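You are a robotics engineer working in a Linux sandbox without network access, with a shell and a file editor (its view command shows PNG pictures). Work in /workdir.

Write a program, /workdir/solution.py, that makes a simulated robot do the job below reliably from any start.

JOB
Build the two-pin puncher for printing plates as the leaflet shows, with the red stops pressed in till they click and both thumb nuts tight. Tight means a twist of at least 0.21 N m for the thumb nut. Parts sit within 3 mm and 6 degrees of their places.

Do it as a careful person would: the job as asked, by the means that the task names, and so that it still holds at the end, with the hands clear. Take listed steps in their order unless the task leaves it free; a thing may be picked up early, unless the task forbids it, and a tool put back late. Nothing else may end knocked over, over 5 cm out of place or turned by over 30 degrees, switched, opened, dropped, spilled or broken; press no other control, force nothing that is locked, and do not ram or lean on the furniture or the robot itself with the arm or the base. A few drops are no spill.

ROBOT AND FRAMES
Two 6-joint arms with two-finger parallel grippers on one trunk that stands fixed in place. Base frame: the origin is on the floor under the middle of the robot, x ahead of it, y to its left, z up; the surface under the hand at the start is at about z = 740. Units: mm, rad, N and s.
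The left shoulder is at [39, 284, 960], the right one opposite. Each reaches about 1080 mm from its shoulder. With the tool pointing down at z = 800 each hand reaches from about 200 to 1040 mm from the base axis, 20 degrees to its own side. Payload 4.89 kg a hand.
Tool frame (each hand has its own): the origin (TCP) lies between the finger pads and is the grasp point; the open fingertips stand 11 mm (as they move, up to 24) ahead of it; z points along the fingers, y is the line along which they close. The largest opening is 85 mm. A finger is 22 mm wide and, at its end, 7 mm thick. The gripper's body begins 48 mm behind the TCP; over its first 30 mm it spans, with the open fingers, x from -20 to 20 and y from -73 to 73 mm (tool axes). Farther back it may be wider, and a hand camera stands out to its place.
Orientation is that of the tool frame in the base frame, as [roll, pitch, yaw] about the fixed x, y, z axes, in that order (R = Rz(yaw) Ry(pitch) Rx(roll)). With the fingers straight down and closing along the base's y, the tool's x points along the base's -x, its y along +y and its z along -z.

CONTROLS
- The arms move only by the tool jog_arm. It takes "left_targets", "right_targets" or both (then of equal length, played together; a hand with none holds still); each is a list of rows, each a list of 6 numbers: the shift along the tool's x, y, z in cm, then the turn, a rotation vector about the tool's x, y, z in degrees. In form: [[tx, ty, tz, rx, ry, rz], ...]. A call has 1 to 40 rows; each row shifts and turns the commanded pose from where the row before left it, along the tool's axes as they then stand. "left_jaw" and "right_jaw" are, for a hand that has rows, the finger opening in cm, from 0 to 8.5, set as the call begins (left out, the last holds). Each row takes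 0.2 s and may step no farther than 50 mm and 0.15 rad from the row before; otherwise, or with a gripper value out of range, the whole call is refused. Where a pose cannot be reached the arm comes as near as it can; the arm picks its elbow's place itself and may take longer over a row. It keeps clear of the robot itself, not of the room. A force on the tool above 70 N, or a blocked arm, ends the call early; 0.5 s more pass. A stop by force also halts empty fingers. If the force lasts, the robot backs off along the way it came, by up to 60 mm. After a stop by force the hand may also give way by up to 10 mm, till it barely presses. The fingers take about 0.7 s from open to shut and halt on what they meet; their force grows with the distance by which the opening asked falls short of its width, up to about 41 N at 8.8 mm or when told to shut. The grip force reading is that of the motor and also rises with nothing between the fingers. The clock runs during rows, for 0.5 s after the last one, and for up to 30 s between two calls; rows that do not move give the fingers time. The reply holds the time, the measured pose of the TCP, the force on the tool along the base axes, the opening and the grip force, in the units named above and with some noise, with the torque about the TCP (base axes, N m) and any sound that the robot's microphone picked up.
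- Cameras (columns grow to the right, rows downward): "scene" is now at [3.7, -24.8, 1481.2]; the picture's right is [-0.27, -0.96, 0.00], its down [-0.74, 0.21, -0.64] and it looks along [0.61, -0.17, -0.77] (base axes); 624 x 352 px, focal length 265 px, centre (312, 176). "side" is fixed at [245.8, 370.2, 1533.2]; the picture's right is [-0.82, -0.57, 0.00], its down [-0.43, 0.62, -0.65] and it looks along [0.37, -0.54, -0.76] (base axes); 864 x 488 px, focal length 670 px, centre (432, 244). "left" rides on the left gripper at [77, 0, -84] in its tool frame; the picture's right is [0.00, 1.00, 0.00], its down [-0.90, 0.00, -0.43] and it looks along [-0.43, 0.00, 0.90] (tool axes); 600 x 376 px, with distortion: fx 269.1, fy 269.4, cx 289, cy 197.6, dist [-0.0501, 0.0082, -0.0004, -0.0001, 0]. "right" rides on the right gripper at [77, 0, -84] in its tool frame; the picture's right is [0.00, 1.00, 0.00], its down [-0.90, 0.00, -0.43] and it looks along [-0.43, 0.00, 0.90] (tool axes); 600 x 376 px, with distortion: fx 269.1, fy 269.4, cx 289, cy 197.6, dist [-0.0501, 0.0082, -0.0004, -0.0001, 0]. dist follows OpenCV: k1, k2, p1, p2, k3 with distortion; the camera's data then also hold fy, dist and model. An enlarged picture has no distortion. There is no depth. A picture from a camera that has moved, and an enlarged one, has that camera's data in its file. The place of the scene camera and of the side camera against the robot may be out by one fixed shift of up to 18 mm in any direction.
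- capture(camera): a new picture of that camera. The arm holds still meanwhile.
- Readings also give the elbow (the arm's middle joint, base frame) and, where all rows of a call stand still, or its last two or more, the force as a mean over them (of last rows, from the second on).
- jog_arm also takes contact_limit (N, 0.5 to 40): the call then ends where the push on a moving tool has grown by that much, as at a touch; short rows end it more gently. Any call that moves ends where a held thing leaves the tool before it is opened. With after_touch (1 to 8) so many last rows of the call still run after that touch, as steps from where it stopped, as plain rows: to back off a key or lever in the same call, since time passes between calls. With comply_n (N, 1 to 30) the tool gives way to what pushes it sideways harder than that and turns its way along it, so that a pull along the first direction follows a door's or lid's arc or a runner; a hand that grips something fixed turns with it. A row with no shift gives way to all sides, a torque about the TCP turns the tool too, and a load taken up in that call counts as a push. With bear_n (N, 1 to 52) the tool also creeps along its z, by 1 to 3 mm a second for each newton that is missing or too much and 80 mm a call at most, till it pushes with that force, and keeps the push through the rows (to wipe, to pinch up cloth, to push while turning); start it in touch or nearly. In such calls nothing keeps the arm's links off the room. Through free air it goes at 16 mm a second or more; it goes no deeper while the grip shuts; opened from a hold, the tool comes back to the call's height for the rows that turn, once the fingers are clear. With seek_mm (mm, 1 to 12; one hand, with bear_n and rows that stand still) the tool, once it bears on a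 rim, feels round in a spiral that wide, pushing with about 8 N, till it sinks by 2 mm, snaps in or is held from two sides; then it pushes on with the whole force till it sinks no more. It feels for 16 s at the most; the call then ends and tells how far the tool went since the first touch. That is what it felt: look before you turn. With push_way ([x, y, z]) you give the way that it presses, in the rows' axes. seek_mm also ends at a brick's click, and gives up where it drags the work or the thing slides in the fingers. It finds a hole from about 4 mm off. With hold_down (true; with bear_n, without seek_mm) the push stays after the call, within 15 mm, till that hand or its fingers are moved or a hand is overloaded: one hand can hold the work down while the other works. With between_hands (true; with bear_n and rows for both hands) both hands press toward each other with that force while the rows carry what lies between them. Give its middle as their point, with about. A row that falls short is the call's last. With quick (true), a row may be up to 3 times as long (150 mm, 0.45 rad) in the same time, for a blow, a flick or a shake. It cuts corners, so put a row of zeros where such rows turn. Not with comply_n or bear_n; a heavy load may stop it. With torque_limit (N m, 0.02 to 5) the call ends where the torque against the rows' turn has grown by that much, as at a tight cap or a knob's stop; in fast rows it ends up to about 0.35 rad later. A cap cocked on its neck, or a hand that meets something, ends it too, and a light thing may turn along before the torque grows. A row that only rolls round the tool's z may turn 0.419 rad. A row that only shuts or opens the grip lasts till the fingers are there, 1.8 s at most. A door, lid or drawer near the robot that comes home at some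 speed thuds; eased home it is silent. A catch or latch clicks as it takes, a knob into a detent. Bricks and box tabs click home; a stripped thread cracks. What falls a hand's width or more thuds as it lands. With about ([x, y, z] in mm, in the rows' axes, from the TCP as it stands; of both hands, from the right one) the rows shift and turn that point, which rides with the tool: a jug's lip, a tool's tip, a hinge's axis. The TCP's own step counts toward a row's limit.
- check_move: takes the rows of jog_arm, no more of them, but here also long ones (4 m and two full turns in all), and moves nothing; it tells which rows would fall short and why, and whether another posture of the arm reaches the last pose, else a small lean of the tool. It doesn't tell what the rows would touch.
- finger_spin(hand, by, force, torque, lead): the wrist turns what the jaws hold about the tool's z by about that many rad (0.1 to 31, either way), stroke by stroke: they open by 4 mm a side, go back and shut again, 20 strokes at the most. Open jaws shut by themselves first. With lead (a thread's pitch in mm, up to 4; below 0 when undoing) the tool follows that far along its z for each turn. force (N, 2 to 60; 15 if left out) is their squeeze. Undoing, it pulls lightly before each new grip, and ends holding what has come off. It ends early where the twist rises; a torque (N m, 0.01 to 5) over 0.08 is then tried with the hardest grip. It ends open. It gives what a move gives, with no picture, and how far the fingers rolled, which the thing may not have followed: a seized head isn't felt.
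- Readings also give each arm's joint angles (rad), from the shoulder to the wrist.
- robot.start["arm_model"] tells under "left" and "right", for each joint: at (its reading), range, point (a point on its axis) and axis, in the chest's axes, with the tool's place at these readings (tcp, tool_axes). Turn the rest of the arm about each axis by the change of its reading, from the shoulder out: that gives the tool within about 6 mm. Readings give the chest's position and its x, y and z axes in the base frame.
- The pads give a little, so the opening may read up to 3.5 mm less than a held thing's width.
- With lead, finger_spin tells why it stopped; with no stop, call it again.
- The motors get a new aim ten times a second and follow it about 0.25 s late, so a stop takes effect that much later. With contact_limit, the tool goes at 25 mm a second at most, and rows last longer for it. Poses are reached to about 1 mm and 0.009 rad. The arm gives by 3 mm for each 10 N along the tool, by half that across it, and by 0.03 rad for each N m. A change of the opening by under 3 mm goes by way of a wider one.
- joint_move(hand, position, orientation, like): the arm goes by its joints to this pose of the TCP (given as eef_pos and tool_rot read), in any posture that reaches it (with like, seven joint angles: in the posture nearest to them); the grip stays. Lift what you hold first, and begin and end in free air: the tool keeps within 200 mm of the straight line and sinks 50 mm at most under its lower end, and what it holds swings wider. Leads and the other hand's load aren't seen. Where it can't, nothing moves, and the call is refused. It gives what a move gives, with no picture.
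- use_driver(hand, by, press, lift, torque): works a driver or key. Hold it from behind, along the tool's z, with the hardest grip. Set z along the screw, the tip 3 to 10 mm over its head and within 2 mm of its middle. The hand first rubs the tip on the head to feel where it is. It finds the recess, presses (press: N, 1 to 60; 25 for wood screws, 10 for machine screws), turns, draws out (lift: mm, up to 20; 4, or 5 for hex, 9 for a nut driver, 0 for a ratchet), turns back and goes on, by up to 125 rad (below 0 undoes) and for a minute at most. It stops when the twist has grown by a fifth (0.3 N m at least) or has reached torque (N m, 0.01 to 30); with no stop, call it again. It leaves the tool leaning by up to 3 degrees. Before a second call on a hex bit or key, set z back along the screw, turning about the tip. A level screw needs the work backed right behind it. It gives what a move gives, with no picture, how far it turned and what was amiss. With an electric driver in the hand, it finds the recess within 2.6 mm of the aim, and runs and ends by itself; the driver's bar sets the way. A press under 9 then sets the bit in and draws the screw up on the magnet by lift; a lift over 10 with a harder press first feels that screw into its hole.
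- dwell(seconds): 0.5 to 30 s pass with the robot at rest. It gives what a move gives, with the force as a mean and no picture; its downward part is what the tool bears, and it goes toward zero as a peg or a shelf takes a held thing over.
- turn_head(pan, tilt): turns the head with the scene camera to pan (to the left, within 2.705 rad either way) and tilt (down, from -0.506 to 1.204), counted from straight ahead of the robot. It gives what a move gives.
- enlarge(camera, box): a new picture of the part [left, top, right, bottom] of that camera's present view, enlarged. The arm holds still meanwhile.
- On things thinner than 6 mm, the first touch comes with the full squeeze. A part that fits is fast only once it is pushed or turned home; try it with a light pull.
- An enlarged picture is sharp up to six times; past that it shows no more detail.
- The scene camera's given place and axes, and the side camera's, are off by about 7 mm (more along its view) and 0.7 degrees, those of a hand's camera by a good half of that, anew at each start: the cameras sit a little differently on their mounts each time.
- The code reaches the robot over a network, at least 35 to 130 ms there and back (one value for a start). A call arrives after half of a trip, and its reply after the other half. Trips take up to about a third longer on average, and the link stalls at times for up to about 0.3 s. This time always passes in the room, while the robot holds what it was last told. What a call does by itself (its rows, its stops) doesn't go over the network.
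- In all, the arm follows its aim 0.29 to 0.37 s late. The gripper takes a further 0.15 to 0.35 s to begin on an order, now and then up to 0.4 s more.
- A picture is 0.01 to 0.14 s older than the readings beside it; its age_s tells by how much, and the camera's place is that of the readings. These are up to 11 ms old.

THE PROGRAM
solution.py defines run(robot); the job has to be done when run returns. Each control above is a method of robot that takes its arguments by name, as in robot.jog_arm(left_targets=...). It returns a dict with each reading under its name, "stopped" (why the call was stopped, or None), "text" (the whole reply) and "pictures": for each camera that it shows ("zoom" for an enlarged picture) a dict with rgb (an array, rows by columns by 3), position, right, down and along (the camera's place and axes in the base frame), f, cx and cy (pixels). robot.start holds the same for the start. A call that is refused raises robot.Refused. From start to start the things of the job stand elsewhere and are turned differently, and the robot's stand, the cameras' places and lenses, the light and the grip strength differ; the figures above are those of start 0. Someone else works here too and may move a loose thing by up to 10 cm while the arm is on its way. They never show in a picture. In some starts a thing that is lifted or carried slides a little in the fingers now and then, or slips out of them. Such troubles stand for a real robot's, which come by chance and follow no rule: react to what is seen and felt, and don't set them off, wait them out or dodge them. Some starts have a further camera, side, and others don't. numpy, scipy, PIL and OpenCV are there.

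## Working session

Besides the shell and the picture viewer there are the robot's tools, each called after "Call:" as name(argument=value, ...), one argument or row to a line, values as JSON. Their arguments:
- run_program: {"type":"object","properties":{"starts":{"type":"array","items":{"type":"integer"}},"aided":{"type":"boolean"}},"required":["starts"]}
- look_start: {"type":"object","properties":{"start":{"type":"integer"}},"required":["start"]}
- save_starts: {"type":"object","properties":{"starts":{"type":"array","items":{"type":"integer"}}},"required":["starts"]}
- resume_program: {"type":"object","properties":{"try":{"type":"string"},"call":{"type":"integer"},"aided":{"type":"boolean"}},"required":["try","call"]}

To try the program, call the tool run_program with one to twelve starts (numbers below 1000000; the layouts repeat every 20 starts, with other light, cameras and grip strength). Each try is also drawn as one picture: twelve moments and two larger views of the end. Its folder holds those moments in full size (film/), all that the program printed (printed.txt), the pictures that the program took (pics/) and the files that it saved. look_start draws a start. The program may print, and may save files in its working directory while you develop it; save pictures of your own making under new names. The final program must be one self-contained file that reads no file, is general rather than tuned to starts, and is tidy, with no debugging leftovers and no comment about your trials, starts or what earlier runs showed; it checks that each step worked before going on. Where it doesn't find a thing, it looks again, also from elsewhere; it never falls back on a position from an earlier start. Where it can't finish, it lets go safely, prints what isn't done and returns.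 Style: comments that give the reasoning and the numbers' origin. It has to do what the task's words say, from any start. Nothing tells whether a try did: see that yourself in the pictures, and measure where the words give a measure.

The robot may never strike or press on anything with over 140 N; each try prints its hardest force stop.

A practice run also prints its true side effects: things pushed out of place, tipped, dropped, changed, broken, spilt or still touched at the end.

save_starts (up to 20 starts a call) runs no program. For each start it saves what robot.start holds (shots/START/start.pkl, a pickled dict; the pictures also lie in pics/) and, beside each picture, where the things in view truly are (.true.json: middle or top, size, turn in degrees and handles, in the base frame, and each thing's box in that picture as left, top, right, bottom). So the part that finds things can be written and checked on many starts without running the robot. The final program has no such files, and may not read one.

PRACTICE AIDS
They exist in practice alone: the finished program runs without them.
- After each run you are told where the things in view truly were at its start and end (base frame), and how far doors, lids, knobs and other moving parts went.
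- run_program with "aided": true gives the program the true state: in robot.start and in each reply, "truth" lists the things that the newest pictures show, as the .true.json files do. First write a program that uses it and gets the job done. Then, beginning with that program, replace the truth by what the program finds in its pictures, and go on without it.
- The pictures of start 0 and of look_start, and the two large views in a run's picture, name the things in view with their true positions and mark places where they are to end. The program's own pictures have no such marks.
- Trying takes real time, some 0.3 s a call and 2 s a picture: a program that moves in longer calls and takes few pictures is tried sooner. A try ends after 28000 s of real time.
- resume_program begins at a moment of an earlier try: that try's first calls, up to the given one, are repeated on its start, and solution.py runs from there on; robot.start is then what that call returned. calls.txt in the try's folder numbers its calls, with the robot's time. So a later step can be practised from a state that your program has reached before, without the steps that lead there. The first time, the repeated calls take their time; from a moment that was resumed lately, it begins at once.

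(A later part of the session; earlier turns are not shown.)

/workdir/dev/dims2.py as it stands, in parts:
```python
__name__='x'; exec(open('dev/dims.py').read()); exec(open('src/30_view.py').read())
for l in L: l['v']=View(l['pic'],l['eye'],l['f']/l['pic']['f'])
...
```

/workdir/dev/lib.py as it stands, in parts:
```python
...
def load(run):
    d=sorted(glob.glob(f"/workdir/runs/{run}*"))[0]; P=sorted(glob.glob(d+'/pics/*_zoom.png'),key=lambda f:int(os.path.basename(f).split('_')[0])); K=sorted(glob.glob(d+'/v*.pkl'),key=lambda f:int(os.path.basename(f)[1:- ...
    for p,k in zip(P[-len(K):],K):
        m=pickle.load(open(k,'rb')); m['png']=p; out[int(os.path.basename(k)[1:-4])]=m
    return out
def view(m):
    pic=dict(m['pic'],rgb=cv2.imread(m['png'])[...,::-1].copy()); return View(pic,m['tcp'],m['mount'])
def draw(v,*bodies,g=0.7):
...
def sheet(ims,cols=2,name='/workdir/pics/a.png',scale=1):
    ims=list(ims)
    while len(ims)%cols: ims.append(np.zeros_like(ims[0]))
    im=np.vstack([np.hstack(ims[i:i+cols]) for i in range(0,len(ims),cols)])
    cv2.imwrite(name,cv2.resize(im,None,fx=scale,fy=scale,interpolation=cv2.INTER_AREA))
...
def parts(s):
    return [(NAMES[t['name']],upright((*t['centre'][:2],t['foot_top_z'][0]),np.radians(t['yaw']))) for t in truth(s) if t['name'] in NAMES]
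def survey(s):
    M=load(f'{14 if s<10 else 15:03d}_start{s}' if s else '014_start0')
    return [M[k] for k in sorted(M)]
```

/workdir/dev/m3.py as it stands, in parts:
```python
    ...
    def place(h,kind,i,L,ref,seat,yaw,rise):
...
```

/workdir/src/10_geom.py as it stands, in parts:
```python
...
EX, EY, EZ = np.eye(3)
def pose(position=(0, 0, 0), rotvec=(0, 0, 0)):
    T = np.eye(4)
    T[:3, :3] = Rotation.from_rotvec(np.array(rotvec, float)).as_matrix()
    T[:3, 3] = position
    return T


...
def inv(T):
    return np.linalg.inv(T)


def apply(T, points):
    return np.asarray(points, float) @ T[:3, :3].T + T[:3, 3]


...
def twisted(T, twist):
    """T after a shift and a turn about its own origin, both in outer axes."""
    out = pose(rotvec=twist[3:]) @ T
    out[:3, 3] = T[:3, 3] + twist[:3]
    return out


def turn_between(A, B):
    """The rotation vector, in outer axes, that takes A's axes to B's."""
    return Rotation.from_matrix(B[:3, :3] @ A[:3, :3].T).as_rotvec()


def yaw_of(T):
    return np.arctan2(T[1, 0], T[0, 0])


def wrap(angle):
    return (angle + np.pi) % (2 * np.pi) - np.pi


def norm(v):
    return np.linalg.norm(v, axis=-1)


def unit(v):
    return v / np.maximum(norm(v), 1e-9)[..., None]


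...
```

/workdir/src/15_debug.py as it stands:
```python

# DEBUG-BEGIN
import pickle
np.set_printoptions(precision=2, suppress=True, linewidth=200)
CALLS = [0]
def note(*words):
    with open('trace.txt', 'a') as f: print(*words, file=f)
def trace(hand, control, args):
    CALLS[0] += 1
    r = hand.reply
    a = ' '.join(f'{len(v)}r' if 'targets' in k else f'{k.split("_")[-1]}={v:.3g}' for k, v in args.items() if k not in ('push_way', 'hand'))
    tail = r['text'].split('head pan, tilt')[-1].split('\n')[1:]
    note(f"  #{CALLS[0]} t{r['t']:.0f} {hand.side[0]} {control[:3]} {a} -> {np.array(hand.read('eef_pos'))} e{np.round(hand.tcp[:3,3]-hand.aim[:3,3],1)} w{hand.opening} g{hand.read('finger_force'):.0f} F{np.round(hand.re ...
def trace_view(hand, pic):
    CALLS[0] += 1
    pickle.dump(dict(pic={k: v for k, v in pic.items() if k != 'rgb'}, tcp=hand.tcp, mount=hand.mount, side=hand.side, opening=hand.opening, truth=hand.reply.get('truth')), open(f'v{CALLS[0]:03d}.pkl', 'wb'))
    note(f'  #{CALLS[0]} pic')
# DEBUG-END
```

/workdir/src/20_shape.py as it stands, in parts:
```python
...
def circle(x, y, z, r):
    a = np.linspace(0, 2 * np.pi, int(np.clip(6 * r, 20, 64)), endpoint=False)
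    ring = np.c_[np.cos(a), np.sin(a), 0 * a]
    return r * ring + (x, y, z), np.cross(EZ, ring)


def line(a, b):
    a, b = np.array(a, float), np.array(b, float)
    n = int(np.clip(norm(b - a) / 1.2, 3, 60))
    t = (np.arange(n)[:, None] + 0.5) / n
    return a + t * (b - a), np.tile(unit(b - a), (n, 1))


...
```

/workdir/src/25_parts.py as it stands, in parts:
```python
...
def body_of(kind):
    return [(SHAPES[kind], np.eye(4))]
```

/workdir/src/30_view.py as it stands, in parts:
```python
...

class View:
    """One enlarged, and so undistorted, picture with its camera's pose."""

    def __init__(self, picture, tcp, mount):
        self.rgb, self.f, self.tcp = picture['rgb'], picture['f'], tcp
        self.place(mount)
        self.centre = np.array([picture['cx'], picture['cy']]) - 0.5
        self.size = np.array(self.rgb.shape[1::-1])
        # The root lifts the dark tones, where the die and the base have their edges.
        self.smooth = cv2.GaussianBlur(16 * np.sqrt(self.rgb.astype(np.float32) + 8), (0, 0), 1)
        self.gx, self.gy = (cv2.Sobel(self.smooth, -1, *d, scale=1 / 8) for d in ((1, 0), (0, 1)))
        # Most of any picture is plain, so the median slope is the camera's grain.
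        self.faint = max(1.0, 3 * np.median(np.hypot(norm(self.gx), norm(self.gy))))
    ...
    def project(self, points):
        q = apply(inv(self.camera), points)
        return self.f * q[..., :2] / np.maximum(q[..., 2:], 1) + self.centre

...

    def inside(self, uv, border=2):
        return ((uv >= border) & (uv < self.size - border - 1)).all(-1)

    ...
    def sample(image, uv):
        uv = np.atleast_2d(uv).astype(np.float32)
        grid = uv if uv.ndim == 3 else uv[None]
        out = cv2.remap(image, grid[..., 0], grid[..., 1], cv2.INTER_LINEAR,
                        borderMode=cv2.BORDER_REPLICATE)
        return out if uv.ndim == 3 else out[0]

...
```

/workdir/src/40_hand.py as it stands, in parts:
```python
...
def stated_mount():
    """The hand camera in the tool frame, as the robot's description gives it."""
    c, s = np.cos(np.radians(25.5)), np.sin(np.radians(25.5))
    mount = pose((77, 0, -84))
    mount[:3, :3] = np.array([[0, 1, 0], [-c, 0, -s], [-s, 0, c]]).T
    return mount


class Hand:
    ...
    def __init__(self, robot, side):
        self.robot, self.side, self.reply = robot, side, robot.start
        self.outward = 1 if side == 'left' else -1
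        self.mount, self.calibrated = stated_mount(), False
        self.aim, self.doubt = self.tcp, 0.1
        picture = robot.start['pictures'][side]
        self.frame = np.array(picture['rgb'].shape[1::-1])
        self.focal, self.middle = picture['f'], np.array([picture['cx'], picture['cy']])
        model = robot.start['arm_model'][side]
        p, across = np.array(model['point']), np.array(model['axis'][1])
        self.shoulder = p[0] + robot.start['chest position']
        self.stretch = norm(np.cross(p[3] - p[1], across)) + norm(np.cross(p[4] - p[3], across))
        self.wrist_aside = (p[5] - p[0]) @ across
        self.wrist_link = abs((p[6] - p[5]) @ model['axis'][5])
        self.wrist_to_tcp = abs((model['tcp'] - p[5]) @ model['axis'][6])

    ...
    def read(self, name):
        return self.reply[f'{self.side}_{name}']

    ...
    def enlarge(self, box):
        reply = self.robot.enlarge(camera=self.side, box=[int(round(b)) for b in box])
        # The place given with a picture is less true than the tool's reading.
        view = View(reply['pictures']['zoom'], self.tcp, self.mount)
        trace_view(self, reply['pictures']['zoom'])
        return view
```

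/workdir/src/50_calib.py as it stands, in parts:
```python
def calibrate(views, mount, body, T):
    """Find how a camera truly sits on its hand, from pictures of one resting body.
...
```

View /workdir/pics/a.png

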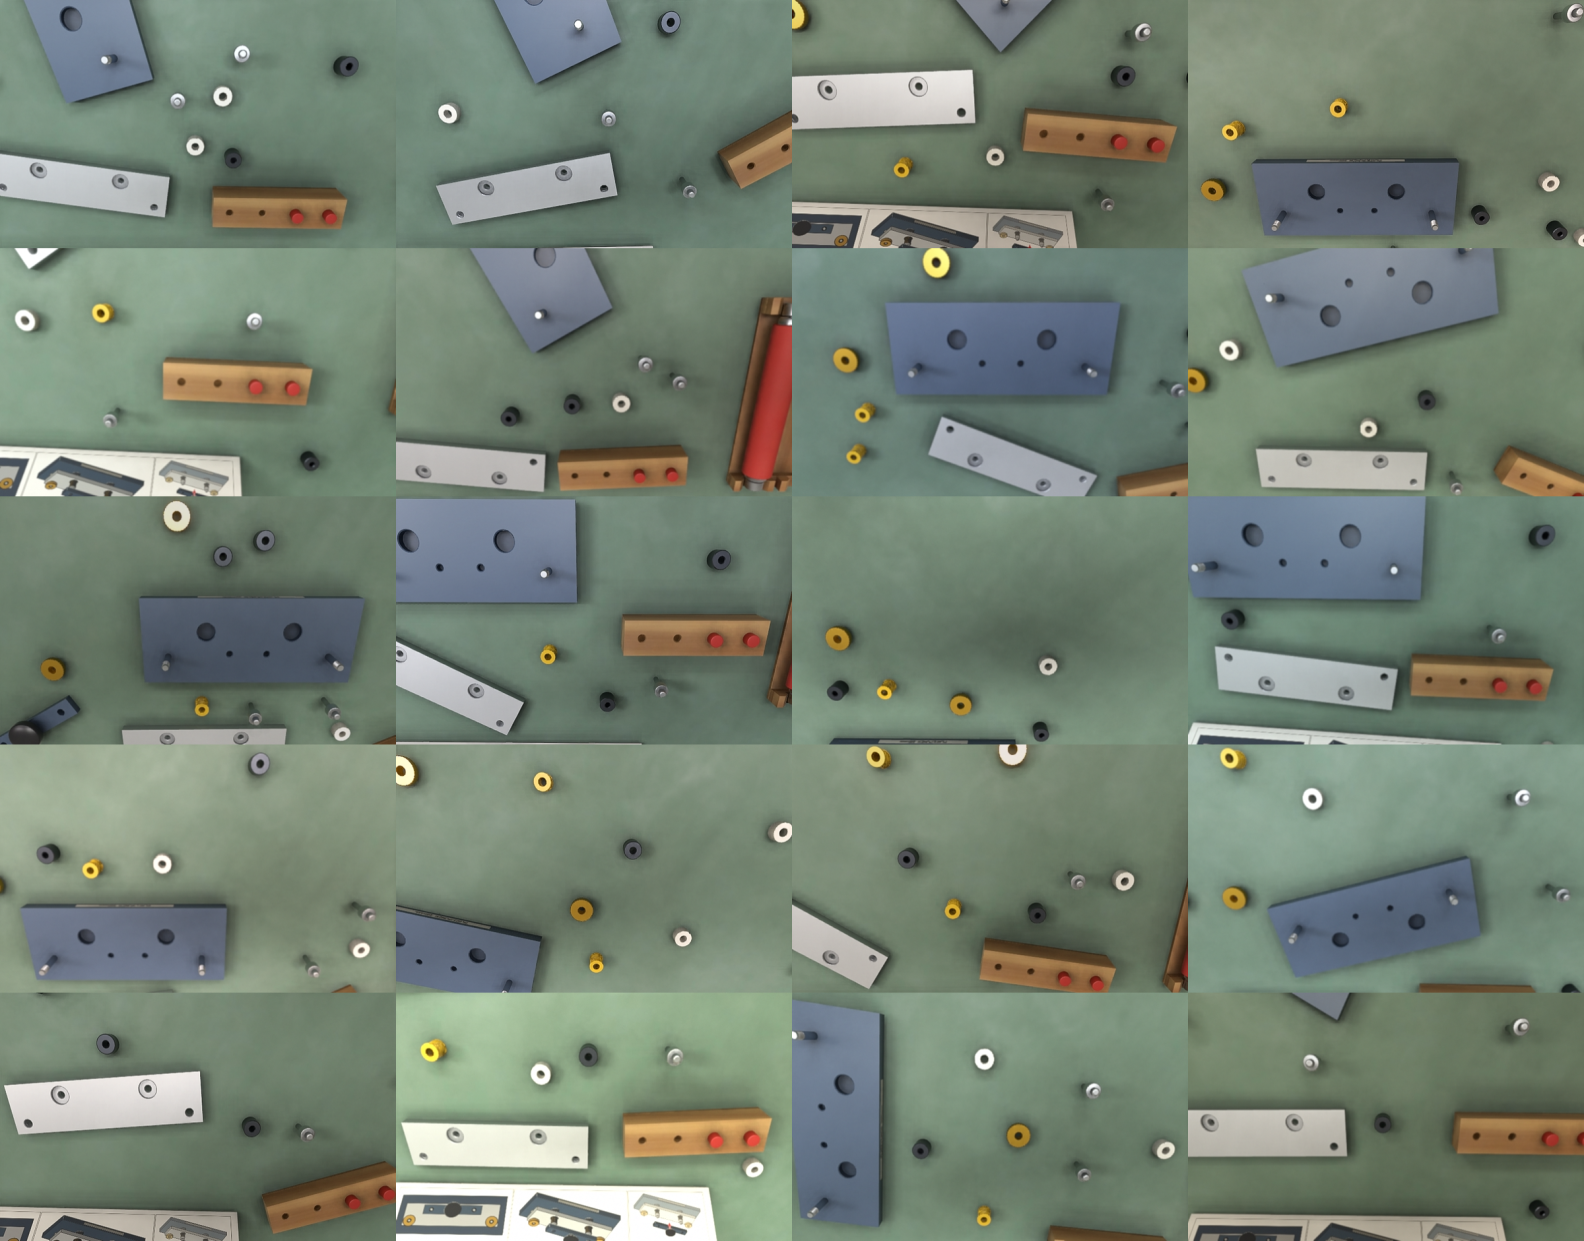

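```bash
cd /workdir && tail -n 3 runs/014_start4/printed.txt | cut -c1-400; ls runs/014_start4 | head -30 | tr '\n' ' '; cat > dev/s2.py <<'E'
exec(open('/workdir/dev/lib.py').read())
import time
from multiprocessing import Pool
def one(s):
    S=survey(s); B=[T for k,T in parts(s) if k=='base'][0]; out={}; txt=''
    for side in('left','right'):
        V=[view(m) for m in S[20:] if m['side']==side]
        if len(V)<2: continue
        t=time.time(); mount,B1,e=calibrate(V,stated_mount(),body_of('base'),twisted(B,[3,-2,0,0,0,0.01])); out[side]=mount
        D=inv(stated_mount())@mount
        txt+=f'{s} {side[0]} n{len(V)} dB{B1[:3,3]-B[:3,3]} {np.degrees(wrap(yaw_of(B1)-yaw_of(B))):.2f} e{np.array(e)} m{D[:3,3]} r{np.round(1000*turn_between(np.eye(4),D))}\n'
    return s,out,txt
cv2.setNumThreads(1)
with Pool(2) as p: R=p.map(one,range(20))
print(''.join(r[2] for r in R))
pickle.dump({r[0]:r[1] for r in R},open('/workdir/dev/mounts.pkl','wb'))
E
time OMP_NUM_THREADS=1 python3 dev/s2.py
```

```text
  File "solution.py", line 505, in go
    raise Trouble(f'the {self.side} hand stopped {miss:.0f} mm short ({stopped})')
<run_path>.Trouble: the left hand stopped 19 mm short (None)
calls.txt film film.png pics printed.txt solution.py v003.pkl v005.pkl v007.pkl v009.pkl v011.pkl v013.pkl v015.pkl v017.pkl v019.pkl v021.pkl v023.pkl v025.pkl v028.pkl v030.pkl v032.pkl v034.pkl v036.pkl v038.pkl v040.pkl v042.pkl v045.pkl 0 l n5 dB[-0.08  0.01  0.46] -0.32 e[0.29 0.15 0.19 0.19 0.23] m[ 0.47 -2.54 -2.34] r[ 2.  2. -1.]
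0 r n5 dB[0.   0.06 0.79] -0.30 e[0.26 0.15 0.19 0.15 0.25] m[1.93 5.09 0.09] r[ 6.  2. -4.]
1 l n5 dB[-0.03 -0.01  0.45] -0.10 e[0.29 0.14 0.14 0.18 0.21] m[1.92 3.75 3.64] r[ 2. -4.  1.]
1 r n5 dB[ 0.04 -0.03  0.33] -0.07 e[0.27 0.2  0.21 0.34 0.29] m[ 2.12  0.2  -3.57] r[ 8.  5. -4.]
2 l n5 dB[0.12 0.04 0.58] 0.16 e[0.31 0.16 0.2  0.24 0.27] m[-0.51  1.7   7.17] r[ 1. -6.  0.]
2 r n5 dB[ 0.05 -0.03 -0.23] -0.00 e[0.23 0.19 0.22 0.24 0.26] m[2.88 5.52 2.57] r[ 2. -5.  1.]
3 l n5 dB[0.09 0.08 0.23] 0.13 e[0.13 0.27 0.13 0.24 0.29] m[ 0.4   2.8  -2.23] r[ 3. -6.  1.]
3 r n5 dB[ 0.12 -0.11 -0.03] 0.16 e[0.15 0.26 0.13 0.33 0.33] m[-3.96  0.62 -9.95] r[-1.  1. -6.]
5 l n5 dB[-0.14 -0.04  0.2 ] 0.31 e[0.28 0.18 0.24 0.24 0.22] m[-2.04 -1.25 -2.68] r[ 1.  6. -1.]
5 r n5 dB[ 0.1   0.12 -0.51] 0.42 e[0.23 0.16 0.24 0.21 0.46] m[-4.9   2.83  1.52] r[-1.  1.  8.]
6 l n5 dB[ 0.12  0.17 -1.28] 0.09 e[0.22 0.24 0.17 0.28 0.34] m[ 0.44  3.31 -3.81] r[ 2. -9. -4.]
6 r n5 dB[0.09 0.36 0.74] -0.03 e[0.17 0.26 0.15 0.27 0.26] m[ 1.55  0.97 -3.07] r[ 1. -6.  2.]
7 l n5 dB[-0.    0.18 -0.08] 0.23 e[0.19 0.29 0.18 0.27 0.29] m[ 2.09 -1.07  0.46] r[-1. -2. -1.]
7 r n5 dB[ 0.05  0.2  -0.12] 0.40 e[0.25 0.23 0.17 0.29 0.29] m[-2.47  1.83 -1.96] r[ 9. -1. -5.]
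8 l n5 dB[-0.06 -0.16  0.14] -0.04 e[0.18 0.24 0.11 0.25 0.31] m[-0.69  1.85  1.52] r[ 2.  1. -1.]
8 r n4 dB[ 0.07 -0.08  0.35] 0.07 e[0.24 0.13 0.27 0.25] m[ 1.74  0.6  -1.18] r[-5.  2.  1.]
9 l n5 dB[-0.03  0.08 -0.35] 0.16 e[0.16 0.25 0.11 0.28 0.29] m[ 2.76  0.58 -5.2 ] r[ 5.  3. -5.]
9 r n5 dB[0.14 0.13 0.82] 0.21 e[0.2  0.25 0.16 0.25 0.26] m[-1.27  1.24  9.  ] r[3. 6. 5.]
10 l n5 dB[ 0.04  0.11 -0.56] -0.11 e[0.18 0.23 0.13 0.34 0.26] m[4.2  1.44 6.44] r[ 2. -8. -3.]
10 r n5 dB[ 0.04 -0.09  0.22] -0.01 e[0.13 0.24 0.13 0.45 0.26] m[ 0.28  3.16 -2.09] r[ 5. -4. -5.]
11 l n5 dB[0.17 0.27 0.01] 0.13 e[0.24 0.25 0.14 0.28 0.28] m[ 0.18 -1.05  2.23] r[ -0.  -4. -14.]
11 r n5 dB[0.2  0.33 0.45] 0.05 e[0.16 0.28 0.11 0.28 0.37] m[-0.17  3.14 -6.29] r[3. 5. 8.]
12 l n5 dB[ 0.13  0.29 -0.53] 0.26 e[0.16 0.27 0.15 0.33 0.29] m[-0.22  0.93 -3.68] r[-0.  2. -3.]
12 r n5 dB[ 0.18  0.17 -0.73] -0.02 e[0.16 0.28 0.16 0.27 0.27] m[ 5.4   2.39 -2.62] r[-0.  3. -6.]
13 l n3 dB[ 0.03 -0.02 -0.29] 0.21 e[0.21 0.11 0.26] m[ 0.96 -3.53 -1.16] r[ 3. -5.  7.]
13 r n5 dB[-0.15 -0.03 -0.39] 0.06 e[0.3  0.34 0.19 0.29 0.31] m[ 3.42 -0.27  9.3 ] r[-1.  1.  4.]
14 l n3 dB[ 0.01 -0.19  0.01] -0.01 e[0.18 0.13 0.14] m[ 1.34  1.09 10.77] r[10. -2. -3.]
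14 r n5 dB[0.09 0.17 0.57] 0.28 e[0.28 0.3  0.2  0.31 0.26] m[  3.43  -0.15 -10.47] r[ 3. -1. -3.]
15 l n5 dB[0.06 0.23 0.09] 0.15 e[0.16 0.3  0.16 0.28 0.26] m[-0.19  2.54 -9.26] r[-3.  3.  1.]
15 r n5 dB[-0.05  0.06  0.11] 0.12 e[0.18 0.21 0.12 0.27 0.23] m[1.25 1.54 9.36] r[2. 2. 2.]
16 l n5 dB[ 0.15  0.03 -0.58] 0.39 e[0.29 0.13 0.16 0.2  0.22] m[-0.97  1.44 -1.95] r[-1. -2.  6.]
16 r n5 dB[0.11 0.08 0.19] 0.36 e[0.27 0.22 0.18 0.21 0.42] m[-1.55  3.06  5.58] r[ 8. -2. -1.]
17 l n4 dB[ 0.18  0.36 -0.4 ] 0.07 e[0.21 0.16 0.3  0.27] m[ 0.07 -0.86 -0.55] r[  5.  -0. -10.]
17 r n5 dB[-0.01  0.29  0.49] -0.06 e[0.18 0.18 0.14 0.25 0.27] m[ 0.08 -1.48 -1.93] r[ 5. -7.  4.]
18 l n5 dB[-0.08  0.2   0.12] 0.16 e[0.24 0.18 0.22 0.19 0.17] m[-0.26  0.59 -0.53] r[10.  4. -1.]
18 r n5 dB[0.06 0.29 0.56] 0.25 e[0.33 0.17 0.18 0.18 0.13] m[-1.27  2.07  8.92] r[ 6. -0. -3.]
19 l n5 dB[ 0.16  0.03 -0.08] -0.37 e[0.43 0.28 0.26 0.2  0.16] m[-0.8  -0.25 -6.72] r[ 2. -3.  8.]
19 r n5 dB[0.2  0.17 0.24] -0.19 e[0.27 0.2  0.25 0.22 0.18] m[ -1.21   2.46 -10.36] r[-4. -1. -6.]

real	1m45.432s
user	3m7.989s
sys	0m15.140s
```

```bash
cd /workdir && cat >> dev/lib.py <<'E'
def views_of(s,cal=True):
    M=pickle.load(open('/workdir/dev/mounts.pkl','rb')).get(s,{}); out=[]
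    for m in survey(s)[:20]:
        v=view(m); v.side=m['side']
        if cal and m['side'] in M: v.place(M[m['side']])
        out.append(v)
    return out
E
cat > dev/s3.py <<'E'
exec(open('/workdir/dev/lib.py').read())
TOP={'base':(20,None),'plate':(13,None),'bar':(13,None),'die':(21,7),'stop':(20.5,4),'spacer':(15,7.5),'nut':(14,9.5),'spring':(23.7,6.5),'pin':(43,6)}
rows=[]; tab=[]
for s in range(20):
    if s==4: continue
    V=views_of(s); P=parts(s)
    for v in V:
        L=np.log(cv2.GaussianBlur(v.rgb.astype(np.float32),(0,0),1)+6)
        a=L[...,1]-L[...,0]; b=L[...,1]-L[...,2]
        g=(a+b>0.15)&(a>0.03)&(b>0.0)
        t=np.median(L[g],0) if g.sum()>1000 else None
        if t is None: print('no table',s); continue
        tab.append((s,v.side=='left',g.mean(),t[1]-t[0],t[1]-t[2],np.exp(t[1]),np.std(a[g]),np.std(b[g])))
        for k,T in P:
            z,r=TOP[k]
            if r: pts=circle(0,0,z,r)[0]
            else: pts=np.array([[x,y,z] for x in(-62,-35,35,62) for y in ((-6,6) if k=='bar' else (0,24))])
            uv=v.project(apply(T,pts))
            if not v.inside(uv,8).all(): continue
            c=np.median(v.sample(L,uv),0)-t
            ang=np.degrees(np.arccos(unit(v.eye-T[:3,3])[2]))
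            rows.append((s,k,c[1]-c[0],c[1]-c[2],c[1],ang))
pickle.dump((rows,tab),open('/workdir/dev/cols.pkl','wb'))
tab=np.array(tab)
for s in range(20):
    for sd in(1,0):
        t=tab[(tab[:,0]==s)&(tab[:,1]==sd)]
        if len(t) and s<8: print(s,sd,'share',t[:,2].min().round(2),'a',t[:,3].min().round(2),t[:,3].max().round(2),'b',t[:,4].min().round(2),t[:,4].max().round(2),'G',t[:,5].min().round(),t[:,5].max().round(),t[:,6:].max(0))
print(tab[:,2:].min(0),tab[:,2:].max(0))
import matplotlib; matplotlib.use('Agg'); import matplotlib.pyplot as plt
f,ax=plt.subplots(1,2,figsize=(16,8))
for k in TOP:
    r=np.array([x[2:] for x in rows if x[1]==k]); ax[0].scatter(r[:,0],r[:,1],s=8,label=k); ax[1].scatter(r[:,3],r[:,2],s=8)
ax[0].legend(); ax[0].grid(); ax[1].grid(); plt.tight_layout(); plt.savefig('/workdir/pics/a.png',dpi=80)
E
time python3 dev/s3.py
```

```text
0 1 share 0.43 a 0.17 0.18 b 0.12 0.13 G 123.0 159.0 [0.02 0.01]
0 0 share 0.58 a 0.1 0.12 b 0.12 0.14 G 126.0 187.0 [0.01 0.02]
1 1 share 0.5 a 0.17 0.18 b 0.1 0.11 G 121.0 146.0 [0.02 0.01]
1 0 share 0.54 a 0.15 0.16 b 0.1 0.11 G 117.0 164.0 [0.01 0.02]
2 1 share 0.4 a 0.11 0.13 b 0.15 0.18 G 119.0 168.0 [0.02 0.02]
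2 0 share 0.45 a 0.2 0.21 b 0.1 0.12 G 113.0 179.0 [0.02 0.02]
3 1 share 0.39 a 0.1 0.1 b 0.16 0.18 G 117.0 149.0 [0.02 0.02]
3 0 share 0.58 a 0.1 0.11 b 0.15 0.17 G 153.0 179.0 [0.01 0.02]
5 1 share 0.44 a 0.13 0.14 b 0.14 0.15 G 123.0 148.0 [0.02 0.01]
5 0 share 0.39 a 0.09 0.1 b 0.14 0.15 G 138.0 150.0 [0.01 0.01]
6 1 share 0.54 a 0.18 0.19 b 0.07 0.08 G 117.0 154.0 [0.02 0.02]
6 0 share 0.43 a 0.19 0.19 b 0.07 0.08 G 133.0 164.0 [0.02 0.01]
7 1 share 0.57 a 0.14 0.14 b 0.17 0.18 G 128.0 168.0 [0.02 0.02]
7 0 share 0.45 a 0.11 0.12 b 0.16 0.18 G 150.0 169.0 [0.01 0.02]
[ 0.3   0.09  0.07 99.4   0.01  0.01] [  0.99   0.21   0.22 212.41   0.03   0.02]Traceback (most recent call last):
  File "/workdir/dev/s3.py", line 30, in <module>
    import matplotlib; matplotlib.use('Agg'); import matplotlib.pyplot as plt
    ^^^^^^^^^^^^^^^^^
ModuleNotFoundError: No module named 'matplotlib'

real	0m24.634s
user	0m23.187s
sys	0m1.392s
```

```bash
cd /workdir && cat > dev/s4.py <<'E'
import pickle,numpy as np,cv2
rows,tab=pickle.load(open('/workdir/dev/cols.pkl','rb'))
K=['base','plate','bar','die','stop','spacer','nut','spring','pin']
C=[(255,0,0),(200,200,0),(255,0,255),(0,0,0),(0,0,255),(0,160,0),(0,100,180),(0,200,255),(128,128,128)]
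im=np.full((700,1400,3),255,np.uint8)
for x in np.arange(-1.6,0.41,0.2): cv2.line(im,(int(570+x*340),0),(int(570+x*340),700),(220,220,220)); cv2.putText(im,f'{x:.1f}',(int(570+x*340),695),0,0.4,0)
for y in np.arange(-0.6,1.41,0.2): cv2.line(im,(0,int(480-y*330)),(700,int(480-y*330)),(220,220,220)); cv2.putText(im,f'{y:.1f}',(0,int(480-y*330)),0,0.4,0)
for y in np.arange(-1.4,1.01,0.2): cv2.line(im,(720,int(300-y*270)),(1400,int(300-y*270)),(220,220,220)); cv2.putText(im,f'{y:.1f}',(720,int(300-y*270)),0,0.4,0)
for i,(k,c) in enumerate(zip(K,C)):
    r=np.array([x[2:] for x in rows if x[1]==k]); cv2.putText(im,k,(50,400+20*i),0,0.6,c)
    for a,b,l,ang in r: cv2.circle(im,(int(570+a*340),int(480-b*330)),2,c,-1); cv2.circle(im,(int(760+ang*12),int(300-l*270)),2,c,-1)
    print(k,len(r),*[np.percentile(r[:,j],[0,5,50,95,100]).round(2) for j in range(3)])
cv2.imwrite('/workdir/pics/a.png',im)
E
python3 dev/s4.py
```

```text
base 35 [-0.06 -0.06 -0.03 -0.01  0.01] [-0.32 -0.31 -0.29 -0.27 -0.25] [-0.36 -0.31 -0.18 -0.01  0.03]
plate 39 [-0.16 -0.16 -0.15 -0.14 -0.14] [-0.16 -0.15 -0.14 -0.12 -0.12] [0.25 0.29 0.38 0.57 0.66]
bar 31 [-0.09 -0.05 -0.03 -0.01 -0.  ] [-0.32 -0.31 -0.29 -0.25 -0.24] [-0.51 -0.39 -0.25 -0.11 -0.02]
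die 99 [-0.13 -0.12 -0.11 -0.1  -0.09] [-0.24 -0.23 -0.19 -0.16 -0.15] [-0.89 -0.85 -0.64 -0.07  0.07]
stop 88 [-1.23 -1.21 -1.15 -0.94 -0.87] [-0.11 -0.1  -0.05 -0.    0.02] [-0.92 -0.82 -0.62 -0.32 -0.25]
spacer 90 [-0.19 -0.18 -0.16 -0.12 -0.09] [-0.21 -0.15 -0.1  -0.08 -0.07] [0.3  0.4  0.52 0.64 0.72]
nut 85 [-0.43 -0.42 -0.38 -0.16 -0.15] [-0.08  0.22  0.9   0.95  0.96] [-0.28 -0.2  -0.02  0.48  0.68]
spring 96 [-0.37 -0.36 -0.3  -0.18 -0.15] [0.25 0.42 0.85 1.04 1.15] [0.08 0.26 0.32 0.43 0.49]
pin 97 [-0.16 -0.15 -0.14 -0.12 -0.11] [-0.2  -0.16 -0.13 -0.1  -0.08] [-0.16 -0.11  0.08  0.48  0.69]
```

View /workdir/pics/a.png

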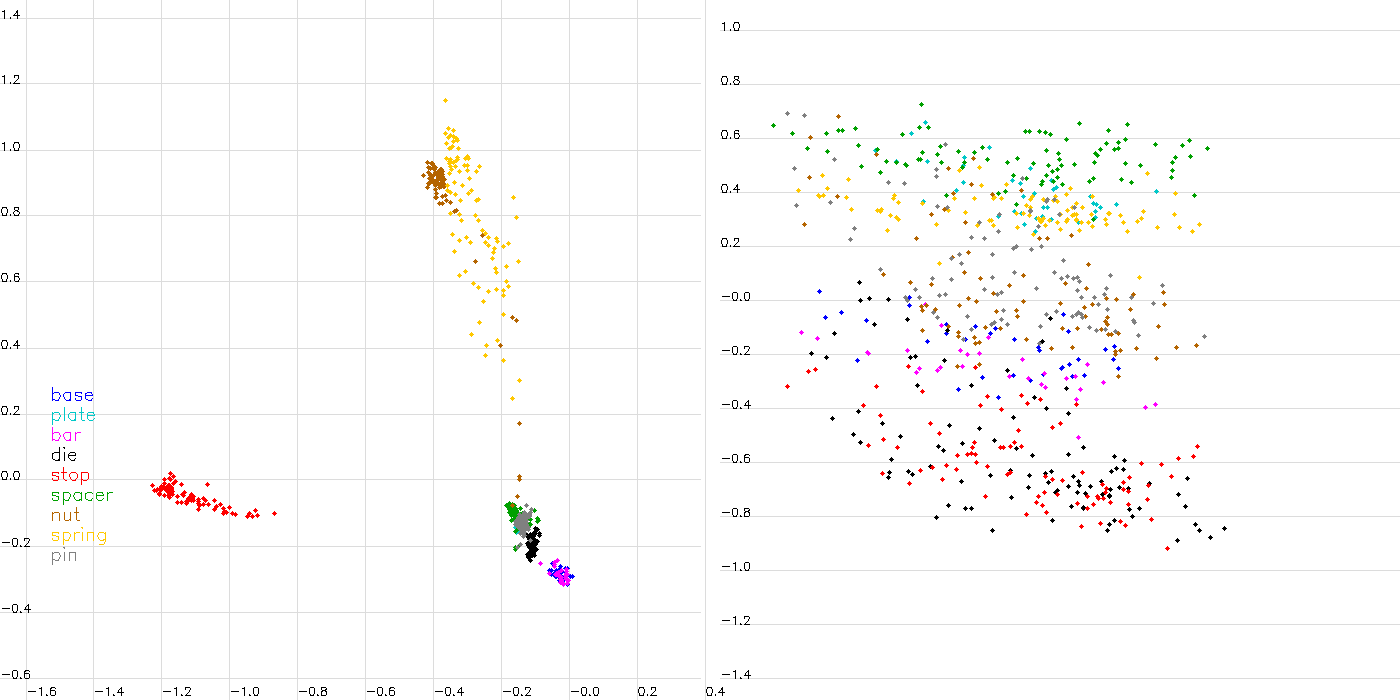

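```bash
cd /workdir
python3 - <<'E'
exec(open('/workdir/dev/lib.py').read())
# table chroma from the start picture versus the zooms; wood colour
for s in (0,2,6,11,17,19):
    st=pickle.load(open(f'/workdir/shots/{s}/start.pkl','rb'))
    for side in('left','right'):
        L=np.log(cv2.GaussianBlur(st['pictures'][side]['rgb'].astype(np.float32),(0,0),1)+6); c=(L[...,1:2]-L[...,::2]).reshape(-1,2)
        g=c[(c.min(1)>0.02)&(c.sum(1)>0.12)]; t=np.median(g,0)
        V=[v for v in views_of(s) if v.side==side]
        L=np.vstack([np.log(cv2.GaussianBlur(v.rgb.astype(np.float32),(0,0),1)+6) for v in V]); c=(L[...,1:2]-L[...,::2]).reshape(-1,2)
        t2=np.median(c[norm(c-t)<0.06],0)
        S=[T for k,T in parts(s) if k=='stop']; mid=(S[0][:3,3]+S[1][:3,3])/2+(0,0,8); w=[]
        for v in V:
            uv=v.project(mid+[[0,0,0],[12,0,0],[-12,0,0]])
            if v.inside(uv).all():
                l=np.log(v.sample(v.rgb,uv)+6.).mean(0); w.append(l[1]-l[::2]-t)
        print(s,side,len(g)/376/600,t,t2,np.array(w).ravel())
E
```

```text
0 left 0.5240647163120568 [0.17 0.12] [0.17 0.12] [-0.39  0.18 -0.43  0.27 -0.46  0.27 -0.43  0.26]
0 right 0.6853147163120568 [0.11 0.13] [0.11 0.13] []
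2 left 0.5853900709219858 [0.12 0.16] [0.12 0.16] [-0.4   0.24 -0.43  0.26]
2 right 0.6071897163120568 [0.2  0.12] [0.2  0.11] []
6 left 0.6918262411347518 [0.19 0.08] [0.19 0.07] [-0.44  0.27 -0.43  0.19 -0.44  0.21 -0.46  0.27]
6 right 0.6576374113475176 [0.19 0.08] [0.19 0.08] []
11 left 0.5348093971631206 [0.2  0.13] [0.2  0.13] [-0.39  0.16 -0.44  0.25 -0.46  0.26 -0.44  0.24]
11 right 0.6348315602836879 [0.2  0.13] [0.2  0.13] []
17 left 0.6333333333333333 [0.15 0.2 ] [0.15 0.2 ] [-0.39  0.24 -0.43  0.28]
17 right 0.6604078014184397 [0.16 0.15] [0.15 0.14] []
19 left 0.5262544326241135 [0.13 0.2 ] [0.13 0.2 ] [-0.44  0.22 -0.45  0.28]
19 right 0.6104078014184398 [0.11 0.19] [0.11 0.18] []
```

```bash
cd /workdir && python3 - <<'E'
import re
p='src/30_view.py'; s=open(p).read()
s=s.replace('''class View:
    """One enlarged, and so undistorted, picture with its camera's pose."""

    def __init__(self, picture, tcp, mount):
''','''def tint_and_light(rgb):
    """The tint, as log(green / red) and log(green / blue), which shadows leave alone."""
    level = np.log(cv2.GaussianBlur(rgb.astype(np.float32), (0, 0), 1) + 6)
    return level[..., 1:2] - level[..., ::2], level[..., 1]


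def table_tint(rgb):
    """The green table's tint for one camera, from a wide picture that it fills."""
    tint = tint_and_light(rgb)[0].reshape(-1, 2)
    return np.median(tint[(tint.min(1) > 0.02) & (tint.sum(1) > 0.12)], 0)


def colour_masks(rgb, green):
    """Sort the pixels by colour.

    Colours are counted from the table's, which takes out the camera's cast and
    exposure. The middles were measured on the parts; the table itself scatters
    by 0.02, and anything grey lies 0.2 from it.
    """
    tint, light = tint_and_light(rgb)
    tint = tint - green
    table, grey = norm(tint) < 0.075, norm(tint - (-0.14, -0.15)) < 0.11
    light = light - np.median(light[table] if table.any() else light)
    masks = {'table': table,
             'grey': grey,
             'black': grey & (light < -0.1),
             'white': grey & (light > 0.15),
             'blue': norm(tint - (-0.03, -0.29)) < 0.08,
             'wood': norm(tint - (-0.43, 0.24)) < 0.16,
             'red': (tint[..., 0] < -0.7) & (abs(tint[..., 1]) < 0.25),
             'yellow': (tint[..., 1] > 0.45) | (tint[..., 1] > 0.1) & (tint[..., 0] > -0.28) & (light > 0.2)}
    return {name: mask.astype(np.float32) for name, mask in masks.items()}


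class View:
    """One enlarged, and so undistorted, picture with its camera's pose."""

    def __init__(self, picture, tcp, mount, green):
        self.colours = colour_masks(picture['rgb'], green)
''')
s=s.replace('''    def inside(self, uv, border=2):''','''    def spread(self, image, corner, cell, shape):
        """An image of this view's size, laid out on a level grid that begins at `corner`."""
        q = apply(inv(self.camera), corner + cell * np.array([EY, EX, 0 * EZ]))
        K = np.array([[self.f, 0, self.centre[0]], [0, self.f, self.centre[1]], [0, 0, 1]])
        return cv2.warpPerspective(image, K @ np.c_[q[0] - q[2], q[1] - q[2], q[2]], shape[::-1],
                                   flags=cv2.WARP_INVERSE_MAP | cv2.INTER_LINEAR)

    def inside(self, uv, border=2):''')
open(p,'w').write(s)
p='src/40_hand.py'; s=open(p).read()
s=s.replace("View(reply['pictures']['zoom'], self.tcp, self.mount)","View(reply['pictures']['zoom'], self.tcp, self.mount, self.green)")
s=s.replace("        model = robot.start['arm_model']","        self.green = table_tint(picture['rgb'])\n        model = robot.start['arm_model']")
open(p,'w').write(s)
p='src/15_debug.py'; s=open(p).read()
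s=s.replace("side=hand.side,","side=hand.side, green=hand.green,")
open(p,'w').write(s)
p='dev/lib.py'; s=open(p).read()
s=s.replace("return View(pic,m['tcp'],m['mount'])","return View(pic,m['tcp'],m['mount'],m['green'] if 'green' in m else table_tint(cv2.imread(os.path.dirname(m['png'])+f'/000_{m[\"side\"]}.png')[...,::-1]))")
open(p,'w').write(s)
E
cat > dev/s5.py <<'E'
exec(open('/workdir/dev/lib.py').read())
COL={'table':(60,140,60),'grey':(150,150,150),'black':(0,0,0),'white':(255,255,255),'blue':(255,80,0),'wood':(60,110,170),'red':(0,0,255),'yellow':(0,255,255)}
def lab(v):
    im=np.zeros(v.rgb.shape,np.uint8); im[:]=(255,0,255)
    for k,c in COL.items(): im[v.colours[k]>0]=c
    return im[:376]
if __name__=='__main__':
    ims=[]
    for s,i in((0,10),(0,17),(8,9),(17,10),(0,2),(13,10)):
        v=views_of(s)[i]; ims+=[v.rgb[:376,:,::-1],lab(v)]
    sheet(ims,4,scale=0.66)
E
python3 dev/s5.py
```

```text
(no output)
```

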